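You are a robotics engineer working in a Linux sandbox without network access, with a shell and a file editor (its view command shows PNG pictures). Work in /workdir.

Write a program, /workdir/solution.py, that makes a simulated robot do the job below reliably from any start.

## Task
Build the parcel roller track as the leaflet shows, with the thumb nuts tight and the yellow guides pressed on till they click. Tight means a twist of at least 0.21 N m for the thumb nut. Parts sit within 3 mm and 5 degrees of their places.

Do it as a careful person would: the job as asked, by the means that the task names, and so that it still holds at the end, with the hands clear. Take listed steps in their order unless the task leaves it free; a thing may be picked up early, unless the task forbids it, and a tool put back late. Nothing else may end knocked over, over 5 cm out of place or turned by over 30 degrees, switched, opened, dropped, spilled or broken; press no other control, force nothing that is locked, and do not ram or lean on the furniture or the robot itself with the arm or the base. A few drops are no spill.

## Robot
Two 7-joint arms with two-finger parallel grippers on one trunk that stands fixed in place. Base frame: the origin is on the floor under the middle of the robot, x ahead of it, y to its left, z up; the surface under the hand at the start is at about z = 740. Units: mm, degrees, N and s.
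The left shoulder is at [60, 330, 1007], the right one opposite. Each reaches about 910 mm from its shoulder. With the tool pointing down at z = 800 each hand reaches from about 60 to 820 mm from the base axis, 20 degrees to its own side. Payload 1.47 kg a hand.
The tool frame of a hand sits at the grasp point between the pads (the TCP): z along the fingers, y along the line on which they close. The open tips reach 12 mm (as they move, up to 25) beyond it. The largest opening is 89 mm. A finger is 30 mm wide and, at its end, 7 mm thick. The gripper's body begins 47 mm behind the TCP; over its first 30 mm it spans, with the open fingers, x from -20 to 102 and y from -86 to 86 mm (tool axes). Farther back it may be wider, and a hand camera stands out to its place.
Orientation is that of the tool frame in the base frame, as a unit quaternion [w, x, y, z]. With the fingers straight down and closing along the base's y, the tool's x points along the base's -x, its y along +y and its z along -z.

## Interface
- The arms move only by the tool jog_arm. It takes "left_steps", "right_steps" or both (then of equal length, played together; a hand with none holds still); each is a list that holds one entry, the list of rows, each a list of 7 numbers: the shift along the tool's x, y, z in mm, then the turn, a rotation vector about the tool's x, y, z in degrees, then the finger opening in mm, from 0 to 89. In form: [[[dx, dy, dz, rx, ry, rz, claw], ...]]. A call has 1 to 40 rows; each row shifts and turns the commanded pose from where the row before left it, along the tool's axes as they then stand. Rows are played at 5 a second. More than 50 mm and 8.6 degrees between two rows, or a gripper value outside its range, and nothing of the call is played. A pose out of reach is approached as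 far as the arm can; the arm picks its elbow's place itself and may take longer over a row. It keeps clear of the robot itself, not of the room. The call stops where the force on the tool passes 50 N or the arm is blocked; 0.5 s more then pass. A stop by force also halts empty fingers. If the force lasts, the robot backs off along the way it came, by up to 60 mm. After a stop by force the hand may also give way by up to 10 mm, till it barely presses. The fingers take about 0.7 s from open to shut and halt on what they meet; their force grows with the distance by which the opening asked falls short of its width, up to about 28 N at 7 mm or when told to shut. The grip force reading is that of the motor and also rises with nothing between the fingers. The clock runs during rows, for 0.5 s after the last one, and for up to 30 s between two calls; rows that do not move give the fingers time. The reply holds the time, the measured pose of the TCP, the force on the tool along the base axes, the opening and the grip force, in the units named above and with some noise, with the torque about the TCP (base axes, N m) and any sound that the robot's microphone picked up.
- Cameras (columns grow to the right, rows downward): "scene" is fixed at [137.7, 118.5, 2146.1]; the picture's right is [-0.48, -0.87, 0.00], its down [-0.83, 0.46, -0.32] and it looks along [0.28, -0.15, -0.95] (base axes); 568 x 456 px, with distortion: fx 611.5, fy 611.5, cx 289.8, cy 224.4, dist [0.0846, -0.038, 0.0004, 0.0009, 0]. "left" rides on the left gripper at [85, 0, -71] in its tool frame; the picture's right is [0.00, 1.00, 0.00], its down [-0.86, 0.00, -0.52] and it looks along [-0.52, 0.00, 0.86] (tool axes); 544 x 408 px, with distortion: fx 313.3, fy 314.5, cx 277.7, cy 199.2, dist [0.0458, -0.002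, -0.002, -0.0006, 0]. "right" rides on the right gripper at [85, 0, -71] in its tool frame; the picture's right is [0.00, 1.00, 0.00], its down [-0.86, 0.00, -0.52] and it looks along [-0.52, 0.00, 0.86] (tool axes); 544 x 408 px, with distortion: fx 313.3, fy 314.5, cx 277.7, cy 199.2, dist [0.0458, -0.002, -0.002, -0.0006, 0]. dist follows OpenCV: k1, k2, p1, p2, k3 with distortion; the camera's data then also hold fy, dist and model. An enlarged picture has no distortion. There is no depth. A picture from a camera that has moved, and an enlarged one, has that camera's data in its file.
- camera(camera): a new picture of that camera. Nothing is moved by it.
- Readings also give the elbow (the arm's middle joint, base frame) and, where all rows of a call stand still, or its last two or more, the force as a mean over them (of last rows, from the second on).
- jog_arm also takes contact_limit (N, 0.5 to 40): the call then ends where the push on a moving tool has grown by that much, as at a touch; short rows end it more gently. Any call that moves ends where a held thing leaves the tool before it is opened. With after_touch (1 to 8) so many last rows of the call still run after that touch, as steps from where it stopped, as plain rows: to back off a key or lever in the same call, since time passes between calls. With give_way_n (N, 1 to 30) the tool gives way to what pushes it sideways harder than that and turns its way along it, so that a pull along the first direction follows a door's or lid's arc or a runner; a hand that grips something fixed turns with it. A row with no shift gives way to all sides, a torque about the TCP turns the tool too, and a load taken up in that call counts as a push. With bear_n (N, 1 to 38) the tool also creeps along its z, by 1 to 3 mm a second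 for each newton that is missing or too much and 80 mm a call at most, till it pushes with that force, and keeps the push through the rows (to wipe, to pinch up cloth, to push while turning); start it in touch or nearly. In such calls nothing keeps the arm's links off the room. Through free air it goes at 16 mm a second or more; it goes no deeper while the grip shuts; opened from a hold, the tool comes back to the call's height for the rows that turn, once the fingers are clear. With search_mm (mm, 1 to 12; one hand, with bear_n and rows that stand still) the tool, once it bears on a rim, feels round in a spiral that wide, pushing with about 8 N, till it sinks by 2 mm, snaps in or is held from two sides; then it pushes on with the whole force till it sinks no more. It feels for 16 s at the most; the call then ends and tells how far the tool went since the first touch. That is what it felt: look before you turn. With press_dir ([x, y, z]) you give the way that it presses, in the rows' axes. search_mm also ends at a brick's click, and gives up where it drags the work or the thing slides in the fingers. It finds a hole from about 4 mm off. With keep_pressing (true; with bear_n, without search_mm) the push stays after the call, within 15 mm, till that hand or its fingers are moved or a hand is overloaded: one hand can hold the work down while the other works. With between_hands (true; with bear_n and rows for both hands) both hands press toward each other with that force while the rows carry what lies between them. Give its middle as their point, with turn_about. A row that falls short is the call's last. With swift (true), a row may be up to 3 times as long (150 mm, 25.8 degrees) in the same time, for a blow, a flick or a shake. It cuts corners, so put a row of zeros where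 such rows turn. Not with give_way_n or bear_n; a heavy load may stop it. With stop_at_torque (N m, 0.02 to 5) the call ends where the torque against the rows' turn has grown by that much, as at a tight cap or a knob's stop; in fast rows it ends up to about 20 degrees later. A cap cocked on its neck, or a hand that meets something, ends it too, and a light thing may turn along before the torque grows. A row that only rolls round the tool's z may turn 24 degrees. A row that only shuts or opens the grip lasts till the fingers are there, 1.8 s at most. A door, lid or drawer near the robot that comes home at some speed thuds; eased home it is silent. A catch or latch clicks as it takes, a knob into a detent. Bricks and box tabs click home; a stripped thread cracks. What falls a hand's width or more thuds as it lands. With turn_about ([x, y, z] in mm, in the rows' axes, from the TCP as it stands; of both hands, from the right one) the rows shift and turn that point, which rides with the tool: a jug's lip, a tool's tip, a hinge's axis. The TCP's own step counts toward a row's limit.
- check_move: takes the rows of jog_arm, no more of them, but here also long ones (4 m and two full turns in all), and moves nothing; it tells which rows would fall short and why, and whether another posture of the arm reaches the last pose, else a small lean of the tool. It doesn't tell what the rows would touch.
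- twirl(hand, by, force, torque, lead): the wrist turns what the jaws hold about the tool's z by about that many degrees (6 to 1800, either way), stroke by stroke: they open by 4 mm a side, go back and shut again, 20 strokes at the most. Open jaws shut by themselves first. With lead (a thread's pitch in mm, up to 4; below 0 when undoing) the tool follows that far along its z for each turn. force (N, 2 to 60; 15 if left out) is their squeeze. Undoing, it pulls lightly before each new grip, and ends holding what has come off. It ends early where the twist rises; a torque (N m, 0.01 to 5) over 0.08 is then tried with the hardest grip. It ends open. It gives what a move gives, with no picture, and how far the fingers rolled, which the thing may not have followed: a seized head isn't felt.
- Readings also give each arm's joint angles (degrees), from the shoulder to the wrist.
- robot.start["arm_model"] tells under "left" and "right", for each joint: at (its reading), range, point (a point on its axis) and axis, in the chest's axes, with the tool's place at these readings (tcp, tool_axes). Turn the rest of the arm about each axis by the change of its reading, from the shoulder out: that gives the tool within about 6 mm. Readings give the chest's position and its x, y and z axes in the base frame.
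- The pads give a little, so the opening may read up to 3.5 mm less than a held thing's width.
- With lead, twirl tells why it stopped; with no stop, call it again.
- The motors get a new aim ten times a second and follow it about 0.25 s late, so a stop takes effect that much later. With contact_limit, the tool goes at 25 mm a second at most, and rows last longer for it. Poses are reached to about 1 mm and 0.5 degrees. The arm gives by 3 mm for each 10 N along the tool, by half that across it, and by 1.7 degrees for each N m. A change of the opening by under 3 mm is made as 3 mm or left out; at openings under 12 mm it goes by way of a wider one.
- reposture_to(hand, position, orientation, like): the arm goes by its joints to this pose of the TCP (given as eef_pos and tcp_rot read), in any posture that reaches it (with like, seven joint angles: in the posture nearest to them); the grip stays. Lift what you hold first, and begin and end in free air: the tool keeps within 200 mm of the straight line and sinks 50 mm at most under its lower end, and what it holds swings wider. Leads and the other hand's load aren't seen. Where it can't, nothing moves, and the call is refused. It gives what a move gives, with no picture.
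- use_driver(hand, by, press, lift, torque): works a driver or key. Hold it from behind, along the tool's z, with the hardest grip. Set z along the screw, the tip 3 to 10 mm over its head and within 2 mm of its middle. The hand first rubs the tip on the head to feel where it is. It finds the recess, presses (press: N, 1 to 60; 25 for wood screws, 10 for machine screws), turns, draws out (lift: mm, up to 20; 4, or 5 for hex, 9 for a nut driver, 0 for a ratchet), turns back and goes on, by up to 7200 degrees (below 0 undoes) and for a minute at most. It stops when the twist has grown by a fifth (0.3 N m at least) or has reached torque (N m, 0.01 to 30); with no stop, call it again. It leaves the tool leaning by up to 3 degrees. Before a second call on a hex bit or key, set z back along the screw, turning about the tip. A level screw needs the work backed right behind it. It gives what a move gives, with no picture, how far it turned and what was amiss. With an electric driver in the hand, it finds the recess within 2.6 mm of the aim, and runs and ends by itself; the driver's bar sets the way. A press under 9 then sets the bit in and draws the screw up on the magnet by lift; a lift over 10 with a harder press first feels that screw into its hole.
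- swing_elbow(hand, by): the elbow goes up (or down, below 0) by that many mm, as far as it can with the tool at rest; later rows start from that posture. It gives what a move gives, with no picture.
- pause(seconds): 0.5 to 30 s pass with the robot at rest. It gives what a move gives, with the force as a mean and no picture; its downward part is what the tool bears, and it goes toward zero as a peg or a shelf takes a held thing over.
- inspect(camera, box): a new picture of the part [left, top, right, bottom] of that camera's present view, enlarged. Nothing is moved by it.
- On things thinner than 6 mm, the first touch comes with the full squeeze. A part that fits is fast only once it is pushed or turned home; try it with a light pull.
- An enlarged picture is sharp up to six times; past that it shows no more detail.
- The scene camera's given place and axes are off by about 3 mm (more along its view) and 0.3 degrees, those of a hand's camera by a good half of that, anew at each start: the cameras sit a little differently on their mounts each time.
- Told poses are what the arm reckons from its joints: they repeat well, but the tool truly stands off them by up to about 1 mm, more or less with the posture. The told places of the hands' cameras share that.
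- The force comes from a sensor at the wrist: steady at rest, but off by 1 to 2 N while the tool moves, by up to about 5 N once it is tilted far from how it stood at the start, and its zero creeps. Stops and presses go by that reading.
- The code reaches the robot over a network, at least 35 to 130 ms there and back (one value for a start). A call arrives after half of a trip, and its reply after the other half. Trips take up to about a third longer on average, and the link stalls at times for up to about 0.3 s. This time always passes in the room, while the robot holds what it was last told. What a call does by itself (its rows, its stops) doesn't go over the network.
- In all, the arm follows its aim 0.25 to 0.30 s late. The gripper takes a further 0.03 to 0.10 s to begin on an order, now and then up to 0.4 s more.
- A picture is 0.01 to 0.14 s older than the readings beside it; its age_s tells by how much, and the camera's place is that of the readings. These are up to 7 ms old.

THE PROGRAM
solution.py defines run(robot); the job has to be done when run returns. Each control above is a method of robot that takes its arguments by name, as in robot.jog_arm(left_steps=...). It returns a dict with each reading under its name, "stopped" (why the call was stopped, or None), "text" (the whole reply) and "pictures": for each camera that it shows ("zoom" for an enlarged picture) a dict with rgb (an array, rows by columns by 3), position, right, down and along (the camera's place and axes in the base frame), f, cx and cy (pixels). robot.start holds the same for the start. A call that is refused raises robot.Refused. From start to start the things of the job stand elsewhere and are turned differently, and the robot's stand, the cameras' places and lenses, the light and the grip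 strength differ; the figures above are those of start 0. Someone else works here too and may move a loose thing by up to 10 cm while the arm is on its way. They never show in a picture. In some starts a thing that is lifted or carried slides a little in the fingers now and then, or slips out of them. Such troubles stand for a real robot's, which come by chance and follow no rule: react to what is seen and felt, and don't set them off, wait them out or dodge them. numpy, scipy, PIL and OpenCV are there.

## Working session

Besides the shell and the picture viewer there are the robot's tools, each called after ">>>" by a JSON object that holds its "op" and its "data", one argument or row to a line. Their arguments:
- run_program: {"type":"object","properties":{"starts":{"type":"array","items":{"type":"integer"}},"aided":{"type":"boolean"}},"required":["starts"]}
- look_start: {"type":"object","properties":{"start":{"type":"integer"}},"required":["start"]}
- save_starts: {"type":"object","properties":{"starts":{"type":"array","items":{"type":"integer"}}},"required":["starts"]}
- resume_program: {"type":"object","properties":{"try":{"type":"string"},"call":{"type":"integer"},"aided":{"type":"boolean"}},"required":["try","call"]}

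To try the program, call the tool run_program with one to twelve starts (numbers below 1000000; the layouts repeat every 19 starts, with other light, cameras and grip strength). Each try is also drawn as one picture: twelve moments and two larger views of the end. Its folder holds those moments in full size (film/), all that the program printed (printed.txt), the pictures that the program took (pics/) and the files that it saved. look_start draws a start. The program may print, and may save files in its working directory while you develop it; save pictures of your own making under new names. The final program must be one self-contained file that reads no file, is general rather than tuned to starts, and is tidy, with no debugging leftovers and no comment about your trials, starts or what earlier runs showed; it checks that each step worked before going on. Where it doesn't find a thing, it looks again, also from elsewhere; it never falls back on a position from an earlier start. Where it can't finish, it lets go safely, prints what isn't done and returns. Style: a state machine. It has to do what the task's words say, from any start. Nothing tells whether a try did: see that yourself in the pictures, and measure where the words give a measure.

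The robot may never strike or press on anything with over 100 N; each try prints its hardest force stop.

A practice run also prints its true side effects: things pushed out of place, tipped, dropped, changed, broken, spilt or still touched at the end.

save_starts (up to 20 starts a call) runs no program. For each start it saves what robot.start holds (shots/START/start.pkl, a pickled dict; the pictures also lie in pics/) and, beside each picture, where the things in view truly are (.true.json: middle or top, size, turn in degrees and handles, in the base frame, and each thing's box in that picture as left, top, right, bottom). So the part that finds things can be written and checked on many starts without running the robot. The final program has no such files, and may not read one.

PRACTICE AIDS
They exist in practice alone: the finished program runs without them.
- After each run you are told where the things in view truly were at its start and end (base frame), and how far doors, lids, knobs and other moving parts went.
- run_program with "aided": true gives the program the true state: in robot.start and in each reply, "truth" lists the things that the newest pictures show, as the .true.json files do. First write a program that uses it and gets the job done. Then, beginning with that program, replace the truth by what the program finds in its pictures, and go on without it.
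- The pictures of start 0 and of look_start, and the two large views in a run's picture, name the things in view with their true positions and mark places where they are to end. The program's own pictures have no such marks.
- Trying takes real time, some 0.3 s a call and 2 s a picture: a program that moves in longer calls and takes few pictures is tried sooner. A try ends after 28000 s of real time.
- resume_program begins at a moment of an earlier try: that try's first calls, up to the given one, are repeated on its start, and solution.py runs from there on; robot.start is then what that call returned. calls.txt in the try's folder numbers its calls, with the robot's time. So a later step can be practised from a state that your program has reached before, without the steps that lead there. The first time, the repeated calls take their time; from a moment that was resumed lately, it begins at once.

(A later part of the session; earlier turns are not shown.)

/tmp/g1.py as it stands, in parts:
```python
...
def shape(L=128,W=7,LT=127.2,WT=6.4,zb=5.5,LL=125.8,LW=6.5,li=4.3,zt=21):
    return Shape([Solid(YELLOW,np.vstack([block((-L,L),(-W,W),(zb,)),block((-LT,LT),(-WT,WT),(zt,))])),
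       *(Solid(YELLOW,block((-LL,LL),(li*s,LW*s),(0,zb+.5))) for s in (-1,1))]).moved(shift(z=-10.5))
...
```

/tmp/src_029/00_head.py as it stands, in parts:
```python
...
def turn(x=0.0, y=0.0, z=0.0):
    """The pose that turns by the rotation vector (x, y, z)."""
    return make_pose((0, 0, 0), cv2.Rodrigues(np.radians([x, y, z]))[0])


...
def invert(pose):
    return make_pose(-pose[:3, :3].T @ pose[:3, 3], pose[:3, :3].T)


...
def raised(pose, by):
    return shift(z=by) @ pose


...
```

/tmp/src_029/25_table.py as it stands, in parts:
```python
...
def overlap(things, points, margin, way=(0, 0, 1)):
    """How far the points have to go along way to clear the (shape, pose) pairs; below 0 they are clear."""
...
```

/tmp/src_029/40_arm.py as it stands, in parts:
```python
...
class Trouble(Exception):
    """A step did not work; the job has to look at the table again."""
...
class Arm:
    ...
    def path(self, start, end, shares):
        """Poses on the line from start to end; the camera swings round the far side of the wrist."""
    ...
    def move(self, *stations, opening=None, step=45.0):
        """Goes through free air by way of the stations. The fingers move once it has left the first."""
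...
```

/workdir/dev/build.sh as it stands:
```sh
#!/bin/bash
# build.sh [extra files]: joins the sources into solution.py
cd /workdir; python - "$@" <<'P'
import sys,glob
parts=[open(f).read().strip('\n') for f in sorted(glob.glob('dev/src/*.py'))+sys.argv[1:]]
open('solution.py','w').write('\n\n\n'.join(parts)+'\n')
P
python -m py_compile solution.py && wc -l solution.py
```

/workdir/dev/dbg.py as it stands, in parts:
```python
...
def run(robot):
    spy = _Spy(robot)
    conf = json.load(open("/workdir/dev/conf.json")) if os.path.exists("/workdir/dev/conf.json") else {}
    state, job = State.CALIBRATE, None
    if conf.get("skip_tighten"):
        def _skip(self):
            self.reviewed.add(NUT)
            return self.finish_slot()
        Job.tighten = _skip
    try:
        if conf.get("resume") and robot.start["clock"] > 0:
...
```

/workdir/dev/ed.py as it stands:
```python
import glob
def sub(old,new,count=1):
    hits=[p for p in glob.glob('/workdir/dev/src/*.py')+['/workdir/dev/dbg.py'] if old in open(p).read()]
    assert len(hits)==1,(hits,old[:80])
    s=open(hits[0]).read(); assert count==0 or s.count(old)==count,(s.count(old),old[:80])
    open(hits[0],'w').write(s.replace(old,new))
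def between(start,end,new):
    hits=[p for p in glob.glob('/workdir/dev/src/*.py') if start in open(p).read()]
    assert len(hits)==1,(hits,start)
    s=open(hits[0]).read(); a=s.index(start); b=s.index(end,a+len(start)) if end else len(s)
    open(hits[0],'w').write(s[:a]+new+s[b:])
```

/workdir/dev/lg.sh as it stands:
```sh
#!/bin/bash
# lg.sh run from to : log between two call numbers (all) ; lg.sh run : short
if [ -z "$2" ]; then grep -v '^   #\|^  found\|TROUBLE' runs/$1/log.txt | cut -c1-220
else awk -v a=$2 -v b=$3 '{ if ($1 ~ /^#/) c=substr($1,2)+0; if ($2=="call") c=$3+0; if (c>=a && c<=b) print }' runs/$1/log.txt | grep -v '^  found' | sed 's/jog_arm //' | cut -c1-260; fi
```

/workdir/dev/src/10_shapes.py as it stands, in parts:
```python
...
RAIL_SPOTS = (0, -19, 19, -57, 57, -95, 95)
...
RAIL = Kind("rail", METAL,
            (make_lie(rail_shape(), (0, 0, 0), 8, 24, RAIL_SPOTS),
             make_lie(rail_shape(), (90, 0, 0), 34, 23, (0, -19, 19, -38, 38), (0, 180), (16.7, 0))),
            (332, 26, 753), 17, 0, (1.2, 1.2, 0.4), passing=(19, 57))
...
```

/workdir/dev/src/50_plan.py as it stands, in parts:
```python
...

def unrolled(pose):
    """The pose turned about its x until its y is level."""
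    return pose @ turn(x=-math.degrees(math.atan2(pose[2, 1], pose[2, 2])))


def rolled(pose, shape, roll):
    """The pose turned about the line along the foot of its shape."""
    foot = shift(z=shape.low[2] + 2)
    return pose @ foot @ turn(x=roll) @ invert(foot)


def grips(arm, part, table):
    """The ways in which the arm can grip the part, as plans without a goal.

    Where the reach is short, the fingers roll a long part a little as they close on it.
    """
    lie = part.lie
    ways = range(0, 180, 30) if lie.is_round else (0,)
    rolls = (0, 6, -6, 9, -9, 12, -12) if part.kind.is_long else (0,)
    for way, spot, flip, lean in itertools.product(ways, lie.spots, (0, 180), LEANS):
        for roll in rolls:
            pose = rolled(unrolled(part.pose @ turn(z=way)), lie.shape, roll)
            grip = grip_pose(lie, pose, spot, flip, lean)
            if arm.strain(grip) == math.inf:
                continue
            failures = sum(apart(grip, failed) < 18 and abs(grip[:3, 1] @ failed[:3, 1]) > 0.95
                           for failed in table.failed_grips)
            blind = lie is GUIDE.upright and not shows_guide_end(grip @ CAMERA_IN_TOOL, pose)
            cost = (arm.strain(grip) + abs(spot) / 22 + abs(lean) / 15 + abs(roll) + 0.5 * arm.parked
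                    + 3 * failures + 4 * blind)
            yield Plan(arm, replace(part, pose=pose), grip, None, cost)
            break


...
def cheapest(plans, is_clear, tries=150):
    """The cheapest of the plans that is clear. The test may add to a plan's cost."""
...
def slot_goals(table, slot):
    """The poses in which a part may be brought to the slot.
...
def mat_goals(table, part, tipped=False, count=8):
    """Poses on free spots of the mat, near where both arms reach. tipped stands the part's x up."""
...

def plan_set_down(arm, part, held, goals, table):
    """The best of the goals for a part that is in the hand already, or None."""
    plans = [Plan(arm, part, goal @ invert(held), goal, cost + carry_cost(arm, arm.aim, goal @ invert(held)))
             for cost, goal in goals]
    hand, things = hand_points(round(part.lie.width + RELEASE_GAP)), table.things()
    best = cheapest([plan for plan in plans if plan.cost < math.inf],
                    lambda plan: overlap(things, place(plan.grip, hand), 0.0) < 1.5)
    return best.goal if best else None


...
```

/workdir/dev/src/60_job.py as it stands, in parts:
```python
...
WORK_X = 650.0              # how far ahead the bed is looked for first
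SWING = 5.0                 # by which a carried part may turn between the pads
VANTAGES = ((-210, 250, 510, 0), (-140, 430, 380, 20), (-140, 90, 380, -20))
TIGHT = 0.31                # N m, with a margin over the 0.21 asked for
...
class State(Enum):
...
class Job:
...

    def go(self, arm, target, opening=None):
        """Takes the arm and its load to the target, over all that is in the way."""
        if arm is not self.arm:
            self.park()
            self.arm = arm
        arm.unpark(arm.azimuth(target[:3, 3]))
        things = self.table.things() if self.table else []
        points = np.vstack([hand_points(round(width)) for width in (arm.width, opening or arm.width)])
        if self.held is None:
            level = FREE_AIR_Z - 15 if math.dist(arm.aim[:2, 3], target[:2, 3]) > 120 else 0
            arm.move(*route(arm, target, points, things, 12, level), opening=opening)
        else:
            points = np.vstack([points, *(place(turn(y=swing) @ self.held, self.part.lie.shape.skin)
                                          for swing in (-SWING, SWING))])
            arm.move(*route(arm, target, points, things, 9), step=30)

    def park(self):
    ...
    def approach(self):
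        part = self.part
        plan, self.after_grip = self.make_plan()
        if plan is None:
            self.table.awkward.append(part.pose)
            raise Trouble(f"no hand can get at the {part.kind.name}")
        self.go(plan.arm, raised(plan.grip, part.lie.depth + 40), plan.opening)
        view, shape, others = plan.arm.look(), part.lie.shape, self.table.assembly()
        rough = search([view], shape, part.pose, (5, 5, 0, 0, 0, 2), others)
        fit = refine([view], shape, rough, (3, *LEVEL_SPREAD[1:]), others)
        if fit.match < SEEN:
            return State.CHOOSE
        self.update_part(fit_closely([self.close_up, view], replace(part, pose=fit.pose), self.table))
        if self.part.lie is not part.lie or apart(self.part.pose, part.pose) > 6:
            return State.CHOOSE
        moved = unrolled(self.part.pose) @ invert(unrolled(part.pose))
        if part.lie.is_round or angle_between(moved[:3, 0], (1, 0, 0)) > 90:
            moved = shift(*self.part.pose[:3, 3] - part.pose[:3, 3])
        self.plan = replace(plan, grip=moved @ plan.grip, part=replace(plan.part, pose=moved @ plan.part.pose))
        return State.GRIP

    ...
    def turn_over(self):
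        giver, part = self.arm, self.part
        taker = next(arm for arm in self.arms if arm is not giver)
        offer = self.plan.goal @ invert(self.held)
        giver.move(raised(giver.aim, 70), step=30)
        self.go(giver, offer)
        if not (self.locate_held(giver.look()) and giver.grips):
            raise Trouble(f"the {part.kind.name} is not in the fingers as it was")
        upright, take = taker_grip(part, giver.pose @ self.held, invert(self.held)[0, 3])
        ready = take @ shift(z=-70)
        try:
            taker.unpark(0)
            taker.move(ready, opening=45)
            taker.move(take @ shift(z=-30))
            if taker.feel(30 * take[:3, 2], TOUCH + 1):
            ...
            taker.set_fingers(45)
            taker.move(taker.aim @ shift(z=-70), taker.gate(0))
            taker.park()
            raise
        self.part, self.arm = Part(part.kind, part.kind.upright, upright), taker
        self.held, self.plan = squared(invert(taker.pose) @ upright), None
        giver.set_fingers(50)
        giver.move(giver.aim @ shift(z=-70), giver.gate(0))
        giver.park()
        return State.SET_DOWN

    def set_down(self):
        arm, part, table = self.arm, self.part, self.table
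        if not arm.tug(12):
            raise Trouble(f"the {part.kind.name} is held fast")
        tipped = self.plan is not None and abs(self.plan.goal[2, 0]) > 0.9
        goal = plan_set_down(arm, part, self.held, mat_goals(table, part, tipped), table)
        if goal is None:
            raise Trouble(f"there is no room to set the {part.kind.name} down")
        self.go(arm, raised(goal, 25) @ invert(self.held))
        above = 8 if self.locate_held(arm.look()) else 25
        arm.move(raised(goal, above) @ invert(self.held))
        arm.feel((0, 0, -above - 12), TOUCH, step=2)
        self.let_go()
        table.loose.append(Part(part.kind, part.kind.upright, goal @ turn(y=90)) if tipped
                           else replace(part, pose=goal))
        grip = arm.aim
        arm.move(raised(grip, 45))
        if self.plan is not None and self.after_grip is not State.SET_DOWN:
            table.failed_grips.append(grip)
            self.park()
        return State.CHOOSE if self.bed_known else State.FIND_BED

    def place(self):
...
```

>>> {"op": "resume_program", "data": {
  "try": "029_start54",
  "call": 145,
  "aided": true
}}

```text
start 54: the program ran to its end; ended at 485 s after 170 calls; force stops 0; side effects: track nut2 on the floor; picture: runs/030_start54/film.png
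truly, at the start (base frame, mm): notched rail middle [583.0, -566.0, 766.0], turned 179.0 degrees; notched rail middle [638.0, -416.0, 766.0], turned -176.0 degrees; steel roller middle [673.0, 120.0, 761.0], turned -90.0 degrees; steel roller middle [497.0, 120.0, 761.0], turned -90.0 degrees; steel roller middle [673.0, 178.0, 761.0], turned -90.0 degrees; steel roller middle [497.0, 178.0, 761.0], turned -90.0 degrees; steel roller middle [673.0, 236.0, 761.0], turned -90.0 degrees; steel roller middle [497.0, 236.0, 761.0], turned -90.0 degrees; steel roller middle [673.0, 294.0, 761.0], turned -90.0 degrees; end stop middle [470.0, -260.0, 780.0], turned -90.0 degrees; side guide middle [585.0, -475.0, 759.0], turned 0.0 degrees; side guide middle [585.0, -527.0, 759.0], turned 0.0 degrees; thumb nut middle [411.0, 60.0, 767.0], turned -132.0 degrees; thumb nut middle [480.0, -328.0, 767.0], turned -159.0 degrees; thumb nut middle [407.0, -156.0, 767.0], turned -136.0 degrees; thumb nut middle [414.0, -58.0, 767.0], turned -61.0 degrees
truly, at the end (base frame, mm): notched rail middle [569.0, -120.0, 773.0], turned -90.0 degrees; notched rail middle [702.0, -120.0, 773.0], turned -90.0 degrees; steel roller middle [673.0, 120.0, 761.0], turned -90.0 degrees; steel roller middle [497.0, 120.0, 761.0], turned -90.0 degrees; steel roller middle [673.0, 178.0, 761.0], turned -90.0 degrees; steel roller middle [497.0, 178.0, 761.0], turned -90.0 degrees; steel roller middle [673.0, 236.0, 761.0], turned -90.0 degrees; steel roller middle [673.0, 294.0, 761.0], turned -90.0 degrees; end stop middle [472.0, -234.0, 764.0], turned 90.0 degrees; side guide middle [585.0, -475.0, 759.0], turned 0.0 degrees; side guide middle [585.0, -527.0, 759.0], turned 0.0 degrees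; thumb nut middle [411.0, 60.0, 767.0], turned -132.0 degrees; thumb nut middle [483.0, -429.0, 764.0], turned 179.0 degrees; thumb nut middle [366.0, -936.0, 15.0], turned 77.0 degrees; thumb nut middle [414.0, -58.0, 767.0], turned -61.0 degrees; track board middle [585.0, -120.0, 750.0], turned -90.0 degrees
Trouble in TURN_OVER: the rail is not in the fingers as it was
Trouble in TURN_OVER: the rail is not in the fingers as it was
Trouble in SET_DOWN: there is no room to set the rail down
t=485 calls=315 pics=171 cpu=73 troubles=4 done=xx.............. []
```

```bash
cd /workdir; dev/lg.sh 030_start54 0 1000 | grep -v "camera\|reposture" | cut -c1-210 | head -110
```

```text
LOOK call 145 t=0 cpu=0 slot 2 rail
  plan TURN_OVER right cost 5.3 open 54 tool-in-part [-25.6, 0.0, 20.2, 180.0, 20.0, 180.0] grip [525.1, -388.8, 777.9, 180.0, 20.0, -161.9] goal [504.4, 0.0, 950.0, -45.0, 0.0, 180.0] slack 318,125
   #146 t=212.1 r n=4  p=[554.8, -397.7, 914.2] F=[0.4, 0.5, 0.5] T=[-0.08, 0.05, 0.02] w=88.3  
  closely rail lie 1 match 0.67/215 [549.0, -381.1, 757.7, 16.7, 0.0, 18.1] from [549.0, -381.1, 757.7, 16.7, 0.0, 18.1]
APPROACH call 147 t=212 cpu=4 slot 2 rail
  plan TURN_OVER right cost 5.3 open 54 tool-in-part [-25.6, -0.0, 20.2, 180.0, 20.0, 180.0] grip [524.6, -389.1, 777.9, 180.0, 20.0, -161.9] goal [504.4, 0.0, 950.0, -45.0, 0.0, 180.0] slack 318,125
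   #148 t=224.2 r n=38  p=[524.7, -388.8, 840.8] F=[-0.2, 0.0, -0.8] T=[0.02, -0.08, -0.01] w=53.5  
  closely rail lie 1 match 0.65/395 [549.2, -381.0, 757.7, 16.7, 0.0, 18.1] from [549.3, -380.9, 757.8, 16.7, 0.0, 18.1]
GRIP call 149 t=224 cpu=5 slot 2 rail
   #150 t=225.7 r n=3  p=[525.2, -389.3, 805.4] F=[0.0, 0.0, -0.8] T=[0.01, -0.05, 0.0] w=53.5  
   #151 t=227.7 r n=7 {'contact_limit': 4.0} p=[525.3, -389.3, 777.3] F=[0.0, -0.3, -0.7] T=[0.02, -0.06, 0.02] w=53.5  
   #152 t=228.9 r n=2  p=[524.9, -388.3, 777.6] F=[-0.1, 1.5, 0.0] T=[0.1, -0.06, -0.08] w=36.8  
   #153 t=230.3 r n=4 {'contact_limit': np.float64(7.0)} p=[525.0, -389.0, 789.3] F=[0.1, -0.2, -3.3] T=[0.01, 0.01, 0.02] w=35.2  
TURN_OVER call 153 t=230 cpu=5 slot 2 rail
   #154 t=232.0 r n=5  p=[525.3, -389.1, 859.5] F=[-0.2, -0.2, -3.2] T=[0.0, -0.02, -0.01] w=35.2  
   #155 t=237.7 r n=25  p=[529.2, -14.0, 964.1] F=[0.7, 1.2, -0.7] T=[-0.28, -0.07, 0.14] w=35.2  
  held [0.18, 0.27] change [0.0, 0.0, 0.0, 0.0, 0.0, 0.0] pose [503.9, 0.2, 950.1, -45.4, 0.2, 179.9]
PRINT Trouble in TURN_OVER: the rail is not in the fingers as it was
!! TROUBLE in TURN_OVER
SET_DOWN call 156 t=238 cpu=5 slot 2 rail
   #157 t=239.3 r n=4 {'contact_limit': 7.0} p=[528.7, -14.8, 976.1] F=[0.6, 1.4, -0.9] T=[-0.3, -0.09, 0.14] w=35.2  
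   #158 t=244.8 r n=19  p=[569.4, -394.2, 806.9] F=[0.4, 0.6, -1.8] T=[-0.06, -0.04, 0.02] w=35.2  
  held [0.14, 0.26] change [0.0, 0.0, 0.0, 0.0, 0.0, 0.0] pose [544.0, -394.2, 787.1, -0.1, -0.2, -179.9]
   #160 t=246.0 r n=2  p=[569.4, -394.2, 807.1] F=[0.4, 0.6, -1.7] T=[-0.06, -0.05, 0.02] w=35.2  
   #161 t=249.6 r n=19 {'contact_limit': 3.0} p=[569.1, -395.2, 781.9] F=[0.1, 0.7, -1.4] T=[-0.06, 0.0, 0.0] w=35.2 stopped in row 15 (right hand): the force on the tool changed by as much as was asked; the co
   #162 t=250.7 r n=2  p=[569.2, -395.2, 782.1] F=[0.4, 0.7, 0.7] T=[-0.09, 0.0, 0.03] w=40.4  
   #163 t=252.1 r n=4  p=[569.5, -394.7, 826.4] F=[0.4, 0.7, 0.4] T=[-0.08, 0.03, 0.04] w=40.4  
   #164 t=253.9 r n=6  p=[536.3, -391.0, 959.9] F=[0.3, 0.1, -0.2] T=[-0.02, 0.02, 0.0] w=88.8  
CHOOSE call 165 t=256 cpu=6 slot 2 rail
LOOK call 165 t=256 cpu=6 slot 2 rail
  plan TURN_OVER right cost 1.4 open 54 tool-in-part [19.0, -0.0, 14.2, 180.0, 0.0, 180.0] grip [524.4, -394.6, 776.2, 180.0, 0.0, -0.2] goal [504.4, 0.0, 950.0, -45.0, 0.0, 180.0] slack 247,249
   #167 t=260.9 r n=14  p=[543.1, -377.0, 918.4] F=[0.1, 0.0, -0.5] T=[-0.02, 0.0, -0.01] w=88.8  
  closely rail lie 1 match 0.62/214 [544.2, -394.5, 757.7, 16.7, 0.0, -178.2] from [544.6, -394.5, 757.9, 16.7, -0.6, -178.1]
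APPROACH call 168 t=261 cpu=10 slot 2 rail
  plan TURN_OVER right cost 4.9 open 54 tool-in-part [-44.6, -0.0, 20.2, 180.0, 20.0, 180.0] grip [588.8, -393.1, 777.9, 180.0, 20.0, 1.8] goal [504.4, 0.0, 950.0, -45.0, 0.0, 180.0] slack 95,107
   #169 t=268.9 r n=16  p=[588.8, -393.4, 840.8] F=[0.7, 0.8, 0.8] T=[-0.1, 0.04, 0.05] w=54.0  
  closely rail lie 1 match 0.65/398 [544.1, -394.5, 757.7, 16.7, -0.0, -178.1] from [544.0, -394.5, 757.7, 16.7, -0.0, -178.1]
GRIP call 170 t=269 cpu=11 slot 2 rail
   #171 t=270.3 r n=3  p=[588.6, -392.6, 805.9] F=[0.6, 0.8, 0.8] T=[-0.1, 0.02, 0.03] w=54.0  
   #172 t=272.4 r n=7 {'contact_limit': 4.0} p=[588.6, -392.3, 777.9] F=[0.6, 0.7, 0.7] T=[-0.07, 0.03, 0.04] w=54.0  
   #173 t=274.1 r n=2  p=[588.9, -393.5, 778.4] F=[1.6, -1.8, 2.8] T=[-0.16, 0.04, 0.04] w=36.8  
   #174 t=275.5 r n=4 {'contact_limit': np.float64(9.8)} p=[588.8, -392.5, 789.2] F=[0.5, 0.6, -1.4] T=[-0.08, 0.04, 0.05] w=35.5  
TURN_OVER call 174 t=276 cpu=11 slot 2 rail
   #175 t=277.2 r n=5  p=[588.7, -392.8, 859.7] F=[0.7, 0.9, -1.1] T=[-0.08, 0.03, 0.03] w=34.8  
   #176 t=281.1 r n=16  p=[549.3, -14.4, 964.4] F=[0.7, 1.5, -0.6] T=[-0.38, -0.15, 0.15] w=34.0  
  held [0.07, 0.09] change [0.0, 0.0, 0.0, 0.0, 0.0, 0.0] pose [504.5, 0.1, 949.7, -44.8, 0.0, -179.9]
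PRINT Trouble in TURN_OVER: the rail is not in the fingers as it was
!! TROUBLE in TURN_OVER
SET_DOWN call 177 t=281 cpu=11 slot 2 rail
   #178 t=282.6 r n=4 {'contact_limit': 7.0} p=[549.2, -14.6, 976.9] F=[0.6, 1.5, -0.6] T=[-0.35, -0.12, 0.15] w=34.0  
   #179 t=288.3 r n=19  p=[588.5, -394.9, 807.0] F=[1.0, 1.4, -0.7] T=[-0.06, 0.07, -0.04] w=34.0  ['heard: thud, thud, thud, thud']
  held [0.1, 0.38] change [2.5, -0.6, -8.5, -0.0, 6.2, -0.2] pose [541.3, -394.0, 777.7, -0.4, 6.3, 179.5]
   #181 t=289.9 r n=4  p=[593.6, -395.1, 793.6] F=[0.5, 0.8, -1.4] T=[-0.07, -0.1, 0.05] w=34.0  
   #182 t=291.8 r n=10 {'contact_limit': 3.0} p=[593.6, -394.8, 784.8] F=[0.4, 0.9, -1.2] T=[-0.1, -0.11, 0.07] w=34.0 stopped in row 7 (right hand): the force on the tool changed by as much as was asked; the c
   #183 t=293.0 r n=2  p=[593.3, -395.2, 784.6] F=[0.5, 0.7, 1.2] T=[-0.07, -0.03, 0.05] w=39.6  
   #184 t=294.4 r n=4  p=[593.8, -394.9, 829.8] F=[0.6, 0.7, 0.7] T=[-0.08, 0.03, 0.05] w=39.6  
   #185 t=296.4 r n=7  p=[536.1, -388.3, 960.2] F=[0.1, 0.2, 0.0] T=[-0.03, 0.0, 0.0] w=88.8  
CHOOSE call 186 t=299 cpu=12 slot 2 rail
LOOK call 186 t=299 cpu=12 slot 2 rail
  plan TURN_OVER right cost 1.4 open 54 tool-in-part [19.0, -0.0, 14.2, 180.0, 0.0, 180.0] grip [524.4, -394.6, 776.2, 180.0, 0.0, -0.2] goal [504.4, 0.0, 950.0, -45.0, 0.0, 180.0] slack 247,249
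   #188 t=304.9 r n=14  p=[543.7, -377.0, 918.9] F=[0.0, 0.1, -0.4] T=[-0.04, -0.01, 0.0] w=88.8  
  closely rail lie 1 match 0.62/214 [545.7, -391.3, 757.7, 16.7, 0.0, 179.4] from [545.6, -391.1, 756.9, 16.7, 0.1, 179.4]
APPROACH call 189 t=305 cpu=17 slot 2 rail
  plan TURN_OVER right cost 4.0 open 54 tool-in-part [25.6, -0.0, 20.2, 180.0, -20.0, 180.0] grip [520.1, -391.0, 777.9, 180.0, -20.0, -0.6] goal [504.4, 0.0, 950.0, -45.0, 0.0, 180.0] slack 330,323
   #190 t=313.1 r n=15  p=[519.5, -391.4, 841.0] F=[-0.2, -0.3, -1.0] T=[0.03, -0.08, 0.01] w=53.5  
  closely rail lie 1 match 0.62/391 [545.1, -391.4, 757.7, 16.7, 0.0, 179.4] from [544.9, -391.5, 757.8, 16.7, -0.0, 179.4]
GRIP call 191 t=313 cpu=17 slot 2 rail
   #192 t=314.5 r n=3  p=[519.9, -391.0, 806.3] F=[-0.1, -0.1, -1.0] T=[0.01, -0.08, 0.0] w=53.5  
   #193 t=316.6 r n=7 {'contact_limit': 4.0} p=[519.6, -390.8, 777.9] F=[0.0, -0.2, -0.7] T=[0.02, -0.06, 0.01] w=53.5  
   #194 t=318.0 r n=2  p=[519.6, -390.8, 778.1] F=[0.5, 0.3, 0.8] T=[-0.02, -0.05, 0.05] w=36.4  
   #195 t=319.4 r n=4 {'contact_limit': np.float64(7.8)} p=[519.2, -391.0, 789.5] F=[0.2, -0.4, -3.5] T=[0.05, 0.0, 0.02] w=35.5  
TURN_OVER call 195 t=319 cpu=17 slot 2 rail
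   #196 t=321.0 r n=5  p=[518.9, -391.4, 860.0] F=[-0.2, -0.3, -3.3] T=[0.04, -0.04, 0.01] w=35.5  
   #197 t=324.9 r n=16  p=[477.9, -14.5, 964.0] F=[0.0, 0.5, -2.4] T=[-0.07, 0.05, -0.04] w=35.2  
  held [0.38, 0.35] change [-0.8, -0.3, -0.0, 0.0, 0.6, -0.1] pose [504.2, 0.2, 949.9, -45.2, 0.4, 179.5]
   #200 t=329.9 l n=9  p=[560.6, 61.7, 1012.7] F=[1.3, -0.7, -0.3] T=[0.04, 0.13, -0.14] w=88.8  
   #201 t=331.3 l n=4  p=[560.6, 33.4, 983.8] F=[1.2, -0.8, 0.0] T=[0.08, 0.12, -0.11] w=44.4  
   #202 t=334.1 l n=11 {'contact_limit': 4.0} p=[560.9, 12.4, 963.0] F=[1.2, -0.7, -0.2] T=[0.04, 0.11, -0.11] w=44.4  
   #203 t=335.5 l n=2  p=[560.9, 13.6, 963.3] F=[0.5, 1.6, 0.6] T=[0.02, 0.04, -0.2] w=7.9  
   #204 t=336.8 r n=2  p=[478.7, -14.1, 964.1] F=[-0.3, 0.6, 0.0] T=[-0.06, -0.03, -0.05] w=49.6  
   #205 t=340.0 r n=13  p=[540.6, -330.7, 960.5] F=[0.0, 0.2, -0.2] T=[-0.02, -0.02, -0.01] w=49.6  
SET_DOWN call 206 t=342 cpu=18 slot 2 rail
   #207 t=344.0 l n=4 {'contact_limit': np.float64(7.6)} p=[561.0, 11.4, 974.8] F=[1.5, -0.8, -2.5] T=[0.1, 0.02, -0.15] w=7.9  
PRINT Trouble in SET_DOWN: there is no room to set the rail down
!! TROUBLE in SET_DOWN
RECOVER call 207 t=344 cpu=19 slot 2 rail
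   #208 t=353.8 l n=40 {'contact_limit': 3.0} p=[562.5, 12.0, 816.0] F=[1.4, -1.1, -2.5] T=[0.14, 0.0, -0.12] w=7.9  
   #209 t=356.1 l n=19 {'contact_limit': 3.0} p=[562.6, 12.4, 791.6] F=[1.2, -0.8, -2.5] T=[0.11, -0.01, -0.12] w=7.9 stopped in row 9 (left hand): the force on the tool changed by as much as was asked; the com
   #210 t=357.4 l n=2  p=[562.7, 12.5, 791.7] F=[1.7, -1.4, -0.1] T=[0.09, 0.16, -0.15] w=13.7  
   #211 t=360.8 l n=14  p=[466.5, 73.2, 959.9] F=[0.6, -0.4, -0.1] T=[0.04, 0.09, 0.01] w=88.3  
CHECK_BED call 212 t=364 cpu=19 slot 2 rail
   #214 t=368.8 l n=8  p=[625.8, -119.3, 968.3] F=[1.0, -0.3, 0.0] T=[0.04, 0.14, 0.03] w=88.3  
  track match 0.70/441 change [0.37, -0.89, 0.31, -0.0, -0.0, -0.08] bed [635.2, -120.3, 756.3, -0.0, -0.0, -89.9]
SURVEY call 215 t=369 cpu=19 slot 2 rail
   #216 t=371.7 l n=8  p=[435.3, 31.0, 959.9] F=[0.4, 0.0, -0.5] T=[0.0, 0.05, 0.01] w=88.3  
CHOOSE call 299 t=436 cpu=67 slot 2 rail
LOOK call 299 t=436 cpu=67 slot 2 rail
  plan PLACE left cost 1.7 open 28 tool-in-part [0.0, -0.0, 17.3, 180.0, 0.0, 0.0] grip [503.5, -16.3, 787.8, 180.0, -2.7, 0.7] goal [569.2, -120.4, 773.3, -0.0, -0.0, -89.9] slack 162,35
   #301 t=455.4 l n=6  p=[505.4, -17.3, 1034.9] F=[0.3, -0.6, -0.8] T=[0.05, 0.03, 0.0] w=88.3  
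  closely rail lie 0 match 0.61/202 [505.3, -15.1, 770.7, -0.0, -2.7, 0.8] from [505.3, -15.1, 770.8, -0.0, -2.7, 0.8]
APPROACH call 302 t=455 cpu=72 slot 2 rail
  plan PLACE left cost 1.2 open 28 tool-in-part [0.0, 0.0, 17.3, 180.0, 0.0, 0.0] grip [504.5, -15.2, 788.0, 180.0, -2.7, 0.8] goal [569.2, -120.4, 773.3, -0.0, -0.0, -89.9] slack 162,35
   #303 t=462.6 l n=8  p=[504.6, -14.9, 852.2] F=[0.2, -0.2, 0.2] T=[0.0, 0.03, 0.01] w=28.3  
  closely rail lie 0 match 0.65/406 [504.9, -15.4, 770.7, 0.0, -2.7, 0.8] from [504.7, -15.5, 770.7, -0.0, -2.7, 0.8]
GRIP call 304 t=463 cpu=72 slot 2 rail
   #305 t=464.2 l n=3  p=[504.1, -15.6, 816.8] F=[0.5, -0.1, 0.3] T=[0.02, 0.07, 0.01] w=28.3  
   #306 t=466.4 l n=8 {'contact_limit': 4.0} p=[504.1, -15.7, 788.5] F=[0.4, -0.6, 0.2] T=[0.09, 0.07, 0.0] w=28.3  
   #307 t=467.8 l n=2  p=[504.1, -15.8, 788.4] F=[1.1, -1.3, 0.1] T=[0.1, 0.11, 0.01] w=7.9  
   #308 t=469.2 l n=4 {'contact_limit': np.float64(7.1)} p=[503.6, -15.8, 800.3] F=[0.3, -0.2, -2.3] T=[0.04, 0.06, 0.0] w=7.9  
PLACE call 308 t=469 cpu=73 slot 2 rail
```

View /workdir/runs/030_start54/film.png

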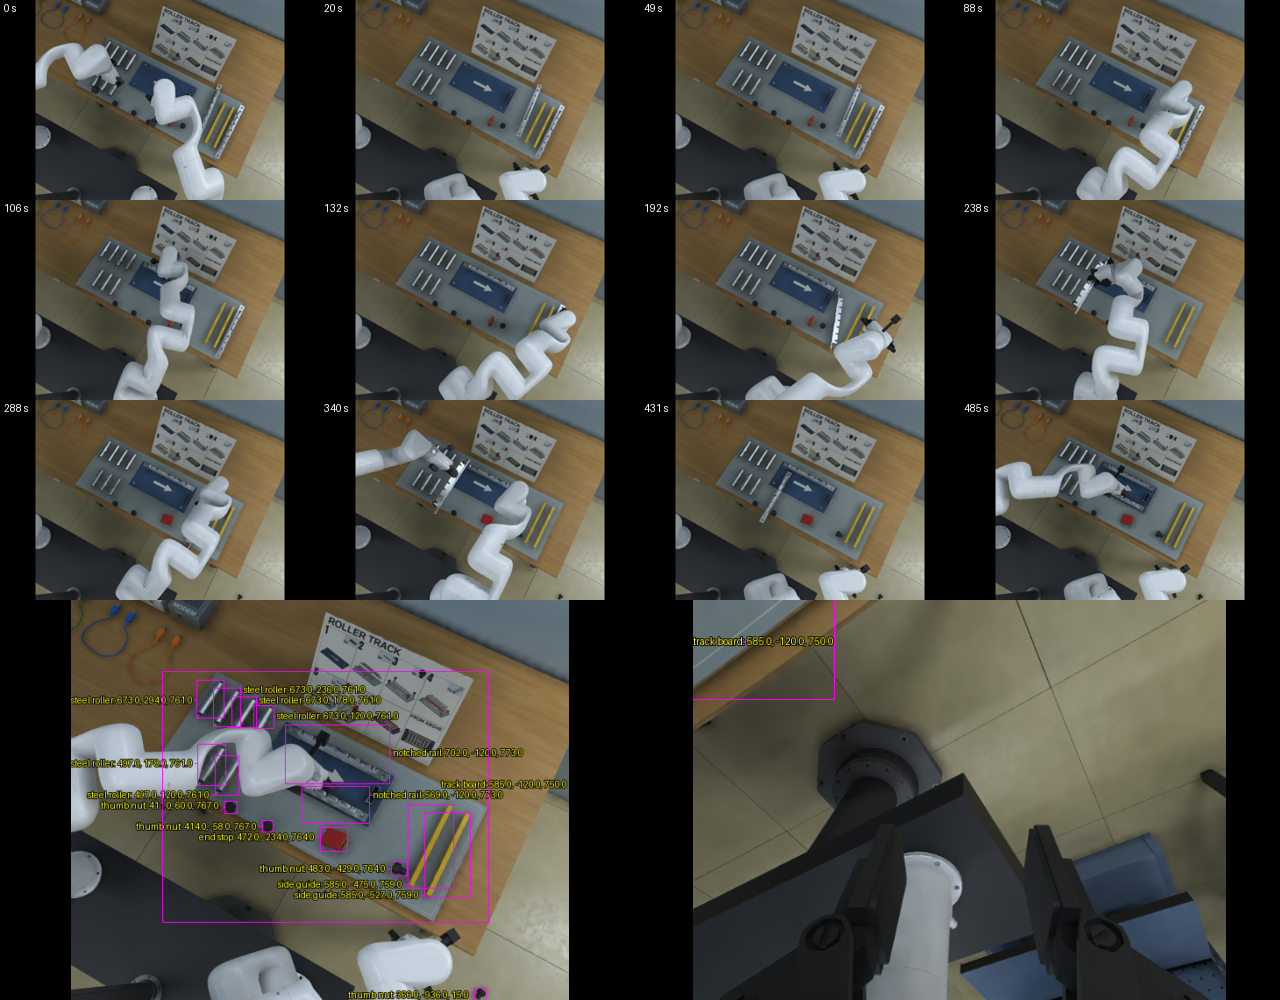

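```bash
cd /workdir; grep -n "unrolled" dev/src/*.py; grep -h "plan TURN_OVER" runs/027_start4/log.txt runs/027_start11/log.txt | cut -c1-150; cat > /tmp/e2.py <<'E'
import sys; sys.path.insert(0,'/workdir/dev')
from ed import *
sub("34, 23, (0, -19, 19, -38, 38), (0, 180), (16.7, 0))),","34, 14, RAIL_SPOTS[:3], (0, 180), (16.7, 0))),")
between("def unrolled(pose):","def rolled(pose","")
sub("rolled(unrolled(part.pose @ turn(z=way)), lie.shape, roll)","rolled(part.pose @ turn(z=way), lie.shape, roll)")
sub("        moved = unrolled(self.part.pose) @ invert(unrolled(part.pose))","        moved = self.part.pose @ invert(part.pose)")
sub('''SWING = 5.0                 # by which a carried part may turn between the pads
''','''SWING, WIDE_SWING = 5, 25   # by which a carried part may turn between the pads; in a poor grip
''')
sub("    def go(self, arm, target, opening=None):","    def go(self, arm, target, opening=None, swing=SWING):")
sub('''            points = np.vstack([points, *(place(turn(y=swing) @ self.held, self.part.lie.shape.skin)
                                          for swing in (-SWING, SWING))])''','''            points = np.vstack([points, *(place(turn(y=angle) @ self.held, self.part.lie.shape.skin)
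                                          for angle in (-swing, swing))])''')
sub('''        giver.move(raised(giver.aim, 70), step=30)
        self.go(giver, offer)
''','''        giver.move(raised(giver.aim, 70), step=30)
        self.go(giver, offer, swing=WIDE_SWING)
''')
sub("        self.go(arm, raised(goal, 25) @ invert(self.held))","        self.go(arm, raised(goal, 25) @ invert(self.held), swing=WIDE_SWING)")
sub('''        giver.park()
        return State.SET_DOWN
''','''        giver.park()
        if part.kind is RAIL:
            self.plan = plan_held(taker, self.part, self.held, slot_goals(table, self.slot), table)
        return State.PLACE if self.plan else State.SET_DOWN
''')
sub("        giver, part = self.arm, self.part\n","        giver, part, table = self.arm, self.part, self.table\n")
sub('''        goal = plan_set_down(arm, part, self.held, mat_goals(table, part, tipped), table)
        if goal is None:
            raise Trouble(f"there is no room to set the {part.kind.name} down")
''','''        plan = plan_held(arm, part, self.held, mat_goals(table, part, tipped), table)
        if plan is None:
            raise Trouble(f"there is no room to set the {part.kind.name} down")
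        goal = plan.goal
''')
sub('''def plan_set_down(arm, part, held, goals, table):
    """The best of the goals for a part that is in the hand already, or None."""''','''def plan_held(arm, part, held, goals, table):
    """The plan with the best of the goals for a part that is in the hand already, or None."""''')
sub('''    best = cheapest([plan for plan in plans if plan.cost < math.inf],
                    lambda plan: overlap(things, place(plan.grip, hand), 0.0) < 1.5)
    return best.goal if best else None
''','''    return cheapest([plan for plan in plans if plan.cost < math.inf],
                    lambda plan: overlap(things, place(plan.grip, hand), 0.0) < 1.5)
''')
E
python /tmp/e2.py; dev/build.sh dev/dbg.py
```

```text
dev/src/50_plan.py:37:def unrolled(pose):
dev/src/50_plan.py:58:            pose = rolled(unrolled(part.pose @ turn(z=way)), lie.shape, roll)
dev/src/60_job.py:297:        moved = unrolled(self.part.pose) @ invert(unrolled(part.pose))
  plan TURN_OVER right cost 0.9 open 29 tool-in-part [-75.0, 0.0, 20.4, 180.0, 0.0, 180.0] grip [490.7, -547.3, 767.0, -180.0, 0.0, -176.6] goal [450.
  plan TURN_OVER right cost 0.9 open 29 tool-in-part [-75.0, 0.0, 20.4, 180.0, 0.0, 180.0] grip [490.7, -547.1, 767.0, 180.0, 0.0, -176.5] goal [450.0
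  plan TURN_OVER right cost -0.2 open 27 tool-in-part [-75.0, 0.0, 19.0, 180.0, 0.0, 0.0] grip [631.2, -547.7, 769.5, 180.0, 0.0, -8.9] goal [450.0, 0
2262 solution.py
```

>>> {"op": "resume_program", "data": {
  "try": "029_start54",
  "call": 145,
  "aided": true
}}

```text
start 54: the program ran to its end; ended at 274 s after 27 calls; force stops 0; side effects: none; picture: runs/031_start54/film.png
truly, at the start (base frame, mm): notched rail middle [583.0, -566.0, 766.0], turned 179.0 degrees; notched rail middle [638.0, -416.0, 766.0], turned -176.0 degrees; steel roller middle [673.0, 120.0, 761.0], turned -90.0 degrees; steel roller middle [497.0, 120.0, 761.0], turned -90.0 degrees; steel roller middle [673.0, 178.0, 761.0], turned -90.0 degrees; steel roller middle [497.0, 178.0, 761.0], turned -90.0 degrees; steel roller middle [673.0, 236.0, 761.0], turned -90.0 degrees; steel roller middle [497.0, 236.0, 761.0], turned -90.0 degrees; steel roller middle [673.0, 294.0, 761.0], turned -90.0 degrees; end stop middle [470.0, -260.0, 780.0], turned -90.0 degrees; side guide middle [585.0, -475.0, 759.0], turned 0.0 degrees; side guide middle [585.0, -527.0, 759.0], turned 0.0 degrees; thumb nut middle [411.0, 60.0, 767.0], turned -132.0 degrees; thumb nut middle [480.0, -328.0, 767.0], turned -159.0 degrees; thumb nut middle [407.0, -156.0, 767.0], turned -136.0 degrees; thumb nut middle [414.0, -58.0, 767.0], turned -61.0 degrees
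truly, at the end (base frame, mm): notched rail middle [569.0, -119.0, 773.0], turned -90.0 degrees; notched rail middle [702.0, -120.0, 773.0], turned -90.0 degrees; steel roller middle [673.0, 120.0, 761.0], turned -90.0 degrees; steel roller middle [497.0, 120.0, 761.0], turned -90.0 degrees; steel roller middle [673.0, 178.0, 761.0], turned -90.0 degrees; steel roller middle [497.0, 178.0, 761.0], turned -90.0 degrees; steel roller middle [673.0, 236.0, 761.0], turned -90.0 degrees; steel roller middle [497.0, 236.0, 761.0], turned -90.0 degrees; steel roller middle [673.0, 294.0, 761.0], turned -90.0 degrees; end stop middle [470.0, -260.0, 780.0], turned -90.0 degrees; side guide middle [585.0, -475.0, 759.0], turned 0.0 degrees; side guide middle [585.0, -527.0, 759.0], turned 0.0 degrees; thumb nut middle [411.0, 60.0, 767.0], turned -132.0 degrees; thumb nut middle [480.0, -328.0, 767.0], turned -159.0 degrees; thumb nut middle [407.0, -156.0, 767.0], turned -136.0 degrees; thumb nut middle [414.0, -58.0, 767.0], turned -61.0 degrees
t=274 calls=172 pics=90 cpu=9 troubles=1 done=xx.............. []
```

```bash
cd /workdir; dev/lg.sh 031_start54 0 1000 | grep -v "camera\|reposture" | cut -c1-190 | head -60
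```

```text
LOOK call 145 t=0 cpu=0 slot 2 rail
  plan TURN_OVER right cost 2.2 open 54 tool-in-part [-19.0, -0.0, 23.6, 180.0, 0.0, 180.0] grip [533.4, -393.2, 780.4, 163.3, -0.0, -161.9] goal [504.4, 0.0, 950.0, -45.0, 0.0, 180.0] slack
   #146 t=212.1 r n=4  p=[554.7, -397.8, 914.3] F=[0.4, 0.5, 0.5] T=[-0.08, 0.05, 0.02] w=88.3  
  closely rail lie 1 match 0.67/215 [549.2, -381.1, 757.7, 16.7, 0.0, 18.1] from [549.2, -381.1, 757.7, 16.7, 0.0, 18.1]
APPROACH call 147 t=212 cpu=7 slot 2 rail
  plan TURN_OVER right cost 2.2 open 54 tool-in-part [-19.0, 0.0, 23.6, 180.0, 0.0, 180.0] grip [533.2, -393.4, 780.4, 163.3, -0.0, -161.9] goal [504.4, 0.0, 950.0, -45.0, 0.0, 180.0] slack 
   #148 t=226.4 r n=38  p=[533.2, -392.6, 833.1] F=[0.5, 0.5, 0.3] T=[-0.07, 0.05, 0.04] w=53.5  
  closely rail lie 1 match 0.67/396 [549.5, -381.2, 757.8, 16.7, 0.0, 18.1] from [549.7, -381.2, 757.6, 16.7, -0.0, 18.1]
GRIP call 149 t=226 cpu=7 slot 2 rail
   #150 t=228.0 r n=3  p=[533.8, -393.0, 798.1] F=[0.3, 0.5, 0.6] T=[-0.09, 0.02, 0.03] w=53.5  
   #151 t=229.6 r n=5 {'contact_limit': 4.0} p=[534.1, -393.1, 779.6] F=[0.3, 0.5, 0.4] T=[-0.08, 0.02, 0.04] w=53.5  
   #152 t=231.0 r n=2  p=[533.8, -392.9, 779.7] F=[-0.5, 1.7, 1.3] T=[-0.15, 0.3, -0.05] w=34.0  
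   #153 t=232.4 r n=4 {'contact_limit': np.float64(8.3)} p=[534.0, -393.2, 791.7] F=[0.3, 0.5, -1.7] T=[-0.12, 0.06, 0.02] w=34.0  
TURN_OVER call 153 t=232 cpu=7 slot 2 rail
   #154 t=234.1 r n=5  p=[533.4, -392.9, 861.4] F=[0.2, 0.5, -1.9] T=[-0.11, 0.05, 0.01] w=34.0  
   #155 t=241.9 r n=30  p=[523.0, -15.9, 966.0] F=[0.4, 1.0, -1.5] T=[-0.2, -0.01, 0.05] w=34.0  
  held [0.69, 0.68] change [-0.1, 0.3, 0.3, -0.0, -0.1, -0.1] pose [504.5, -0.3, 949.8, -44.9, -0.2, -179.8]
   #158 t=246.4 l n=10  p=[447.6, 61.2, 1012.1] F=[1.3, -0.6, 0.3] T=[0.1, 0.12, -0.14] w=88.8  
   #159 t=247.8 l n=4  p=[447.1, 33.1, 983.2] F=[1.6, -0.7, -0.1] T=[0.04, 0.16, -0.16] w=45.1  
   #160 t=250.5 l n=10 {'contact_limit': 4.0} p=[447.7, 11.6, 962.0] F=[1.6, -0.7, -0.2] T=[0.06, 0.16, -0.18] w=45.1  
   #161 t=251.9 l n=2  p=[447.8, 11.9, 962.0] F=[1.7, -0.2, -0.1] T=[0.14, 0.2, -0.24] w=7.9  
   #162 t=253.1 r n=2  p=[523.0, -16.7, 966.2] F=[0.2, 0.9, 0.8] T=[-0.17, 0.02, 0.02] w=49.6  
   #163 t=256.3 r n=13  p=[539.7, -331.0, 960.0] F=[0.3, 0.3, 0.0] T=[-0.05, 0.03, 0.0] w=49.6  
PLACE call 164 t=258 cpu=8 slot 2 rail
   #165 t=263.0 l n=19  p=[568.2, -64.4, 822.1] F=[1.6, -2.9, 0.4] T=[0.04, 0.09, 0.12] w=7.9  
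  held [0.31, 0.71] change [1.1, -0.2, -5.0, -0.0, -4.9, 0.0] pose [568.5, -120.0, 800.0, -0.1, -4.8, 90.0]
  track match 0.60/124 change [-1.27, 1.42, 0.62, 0.0, -0.0, 0.19] bed [635.6, -118.7, 756.6, -0.0, -0.0, -90.0]
   #167 t=264.4 l n=3  p=[569.2, -60.6, 811.7] F=[1.1, 0.0, 0.0] T=[0.11, 0.16, 0.0] w=7.9  
   #168 t=267.6 l n=16 {'contact_limit': 3.0} p=[569.4, -60.8, 791.1] F=[0.8, -0.5, 0.3] T=[-0.24, 0.11, -0.02] w=7.9 stopped in row 13 (left hand): the force on the tool changed by as much 
   #169 t=268.6 l n=2  p=[568.7, -60.8, 791.0] F=[0.9, -2.2, 0.3] T=[-0.42, 0.02, -0.03] w=7.9  
   #170 t=269.9 l n=2  p=[569.2, -60.1, 790.8] F=[0.9, -0.2, 0.1] T=[0.02, 0.13, 0.0] w=13.7  
CHECK call 170 t=270 cpu=9 slot 2 rail
   #171 t=274.4 l n=19  p=[552.3, -117.8, 930.2] F=[0.8, -0.1, -0.5] T=[-0.02, 0.09, 0.01] w=88.8  
  track match 0.66/370 change [1.07, -0.96, 0.12, 0.0, -0.0, -0.03] bed [634.7, -119.7, 756.7, 0.0, -0.0, -90.1]
  laid rail match 0.65/201 off-home [-0.6, -0.2, -0.1, 0.0, -0.1, 0.0] misfit [ 0.6 -0.1  0.1]
```

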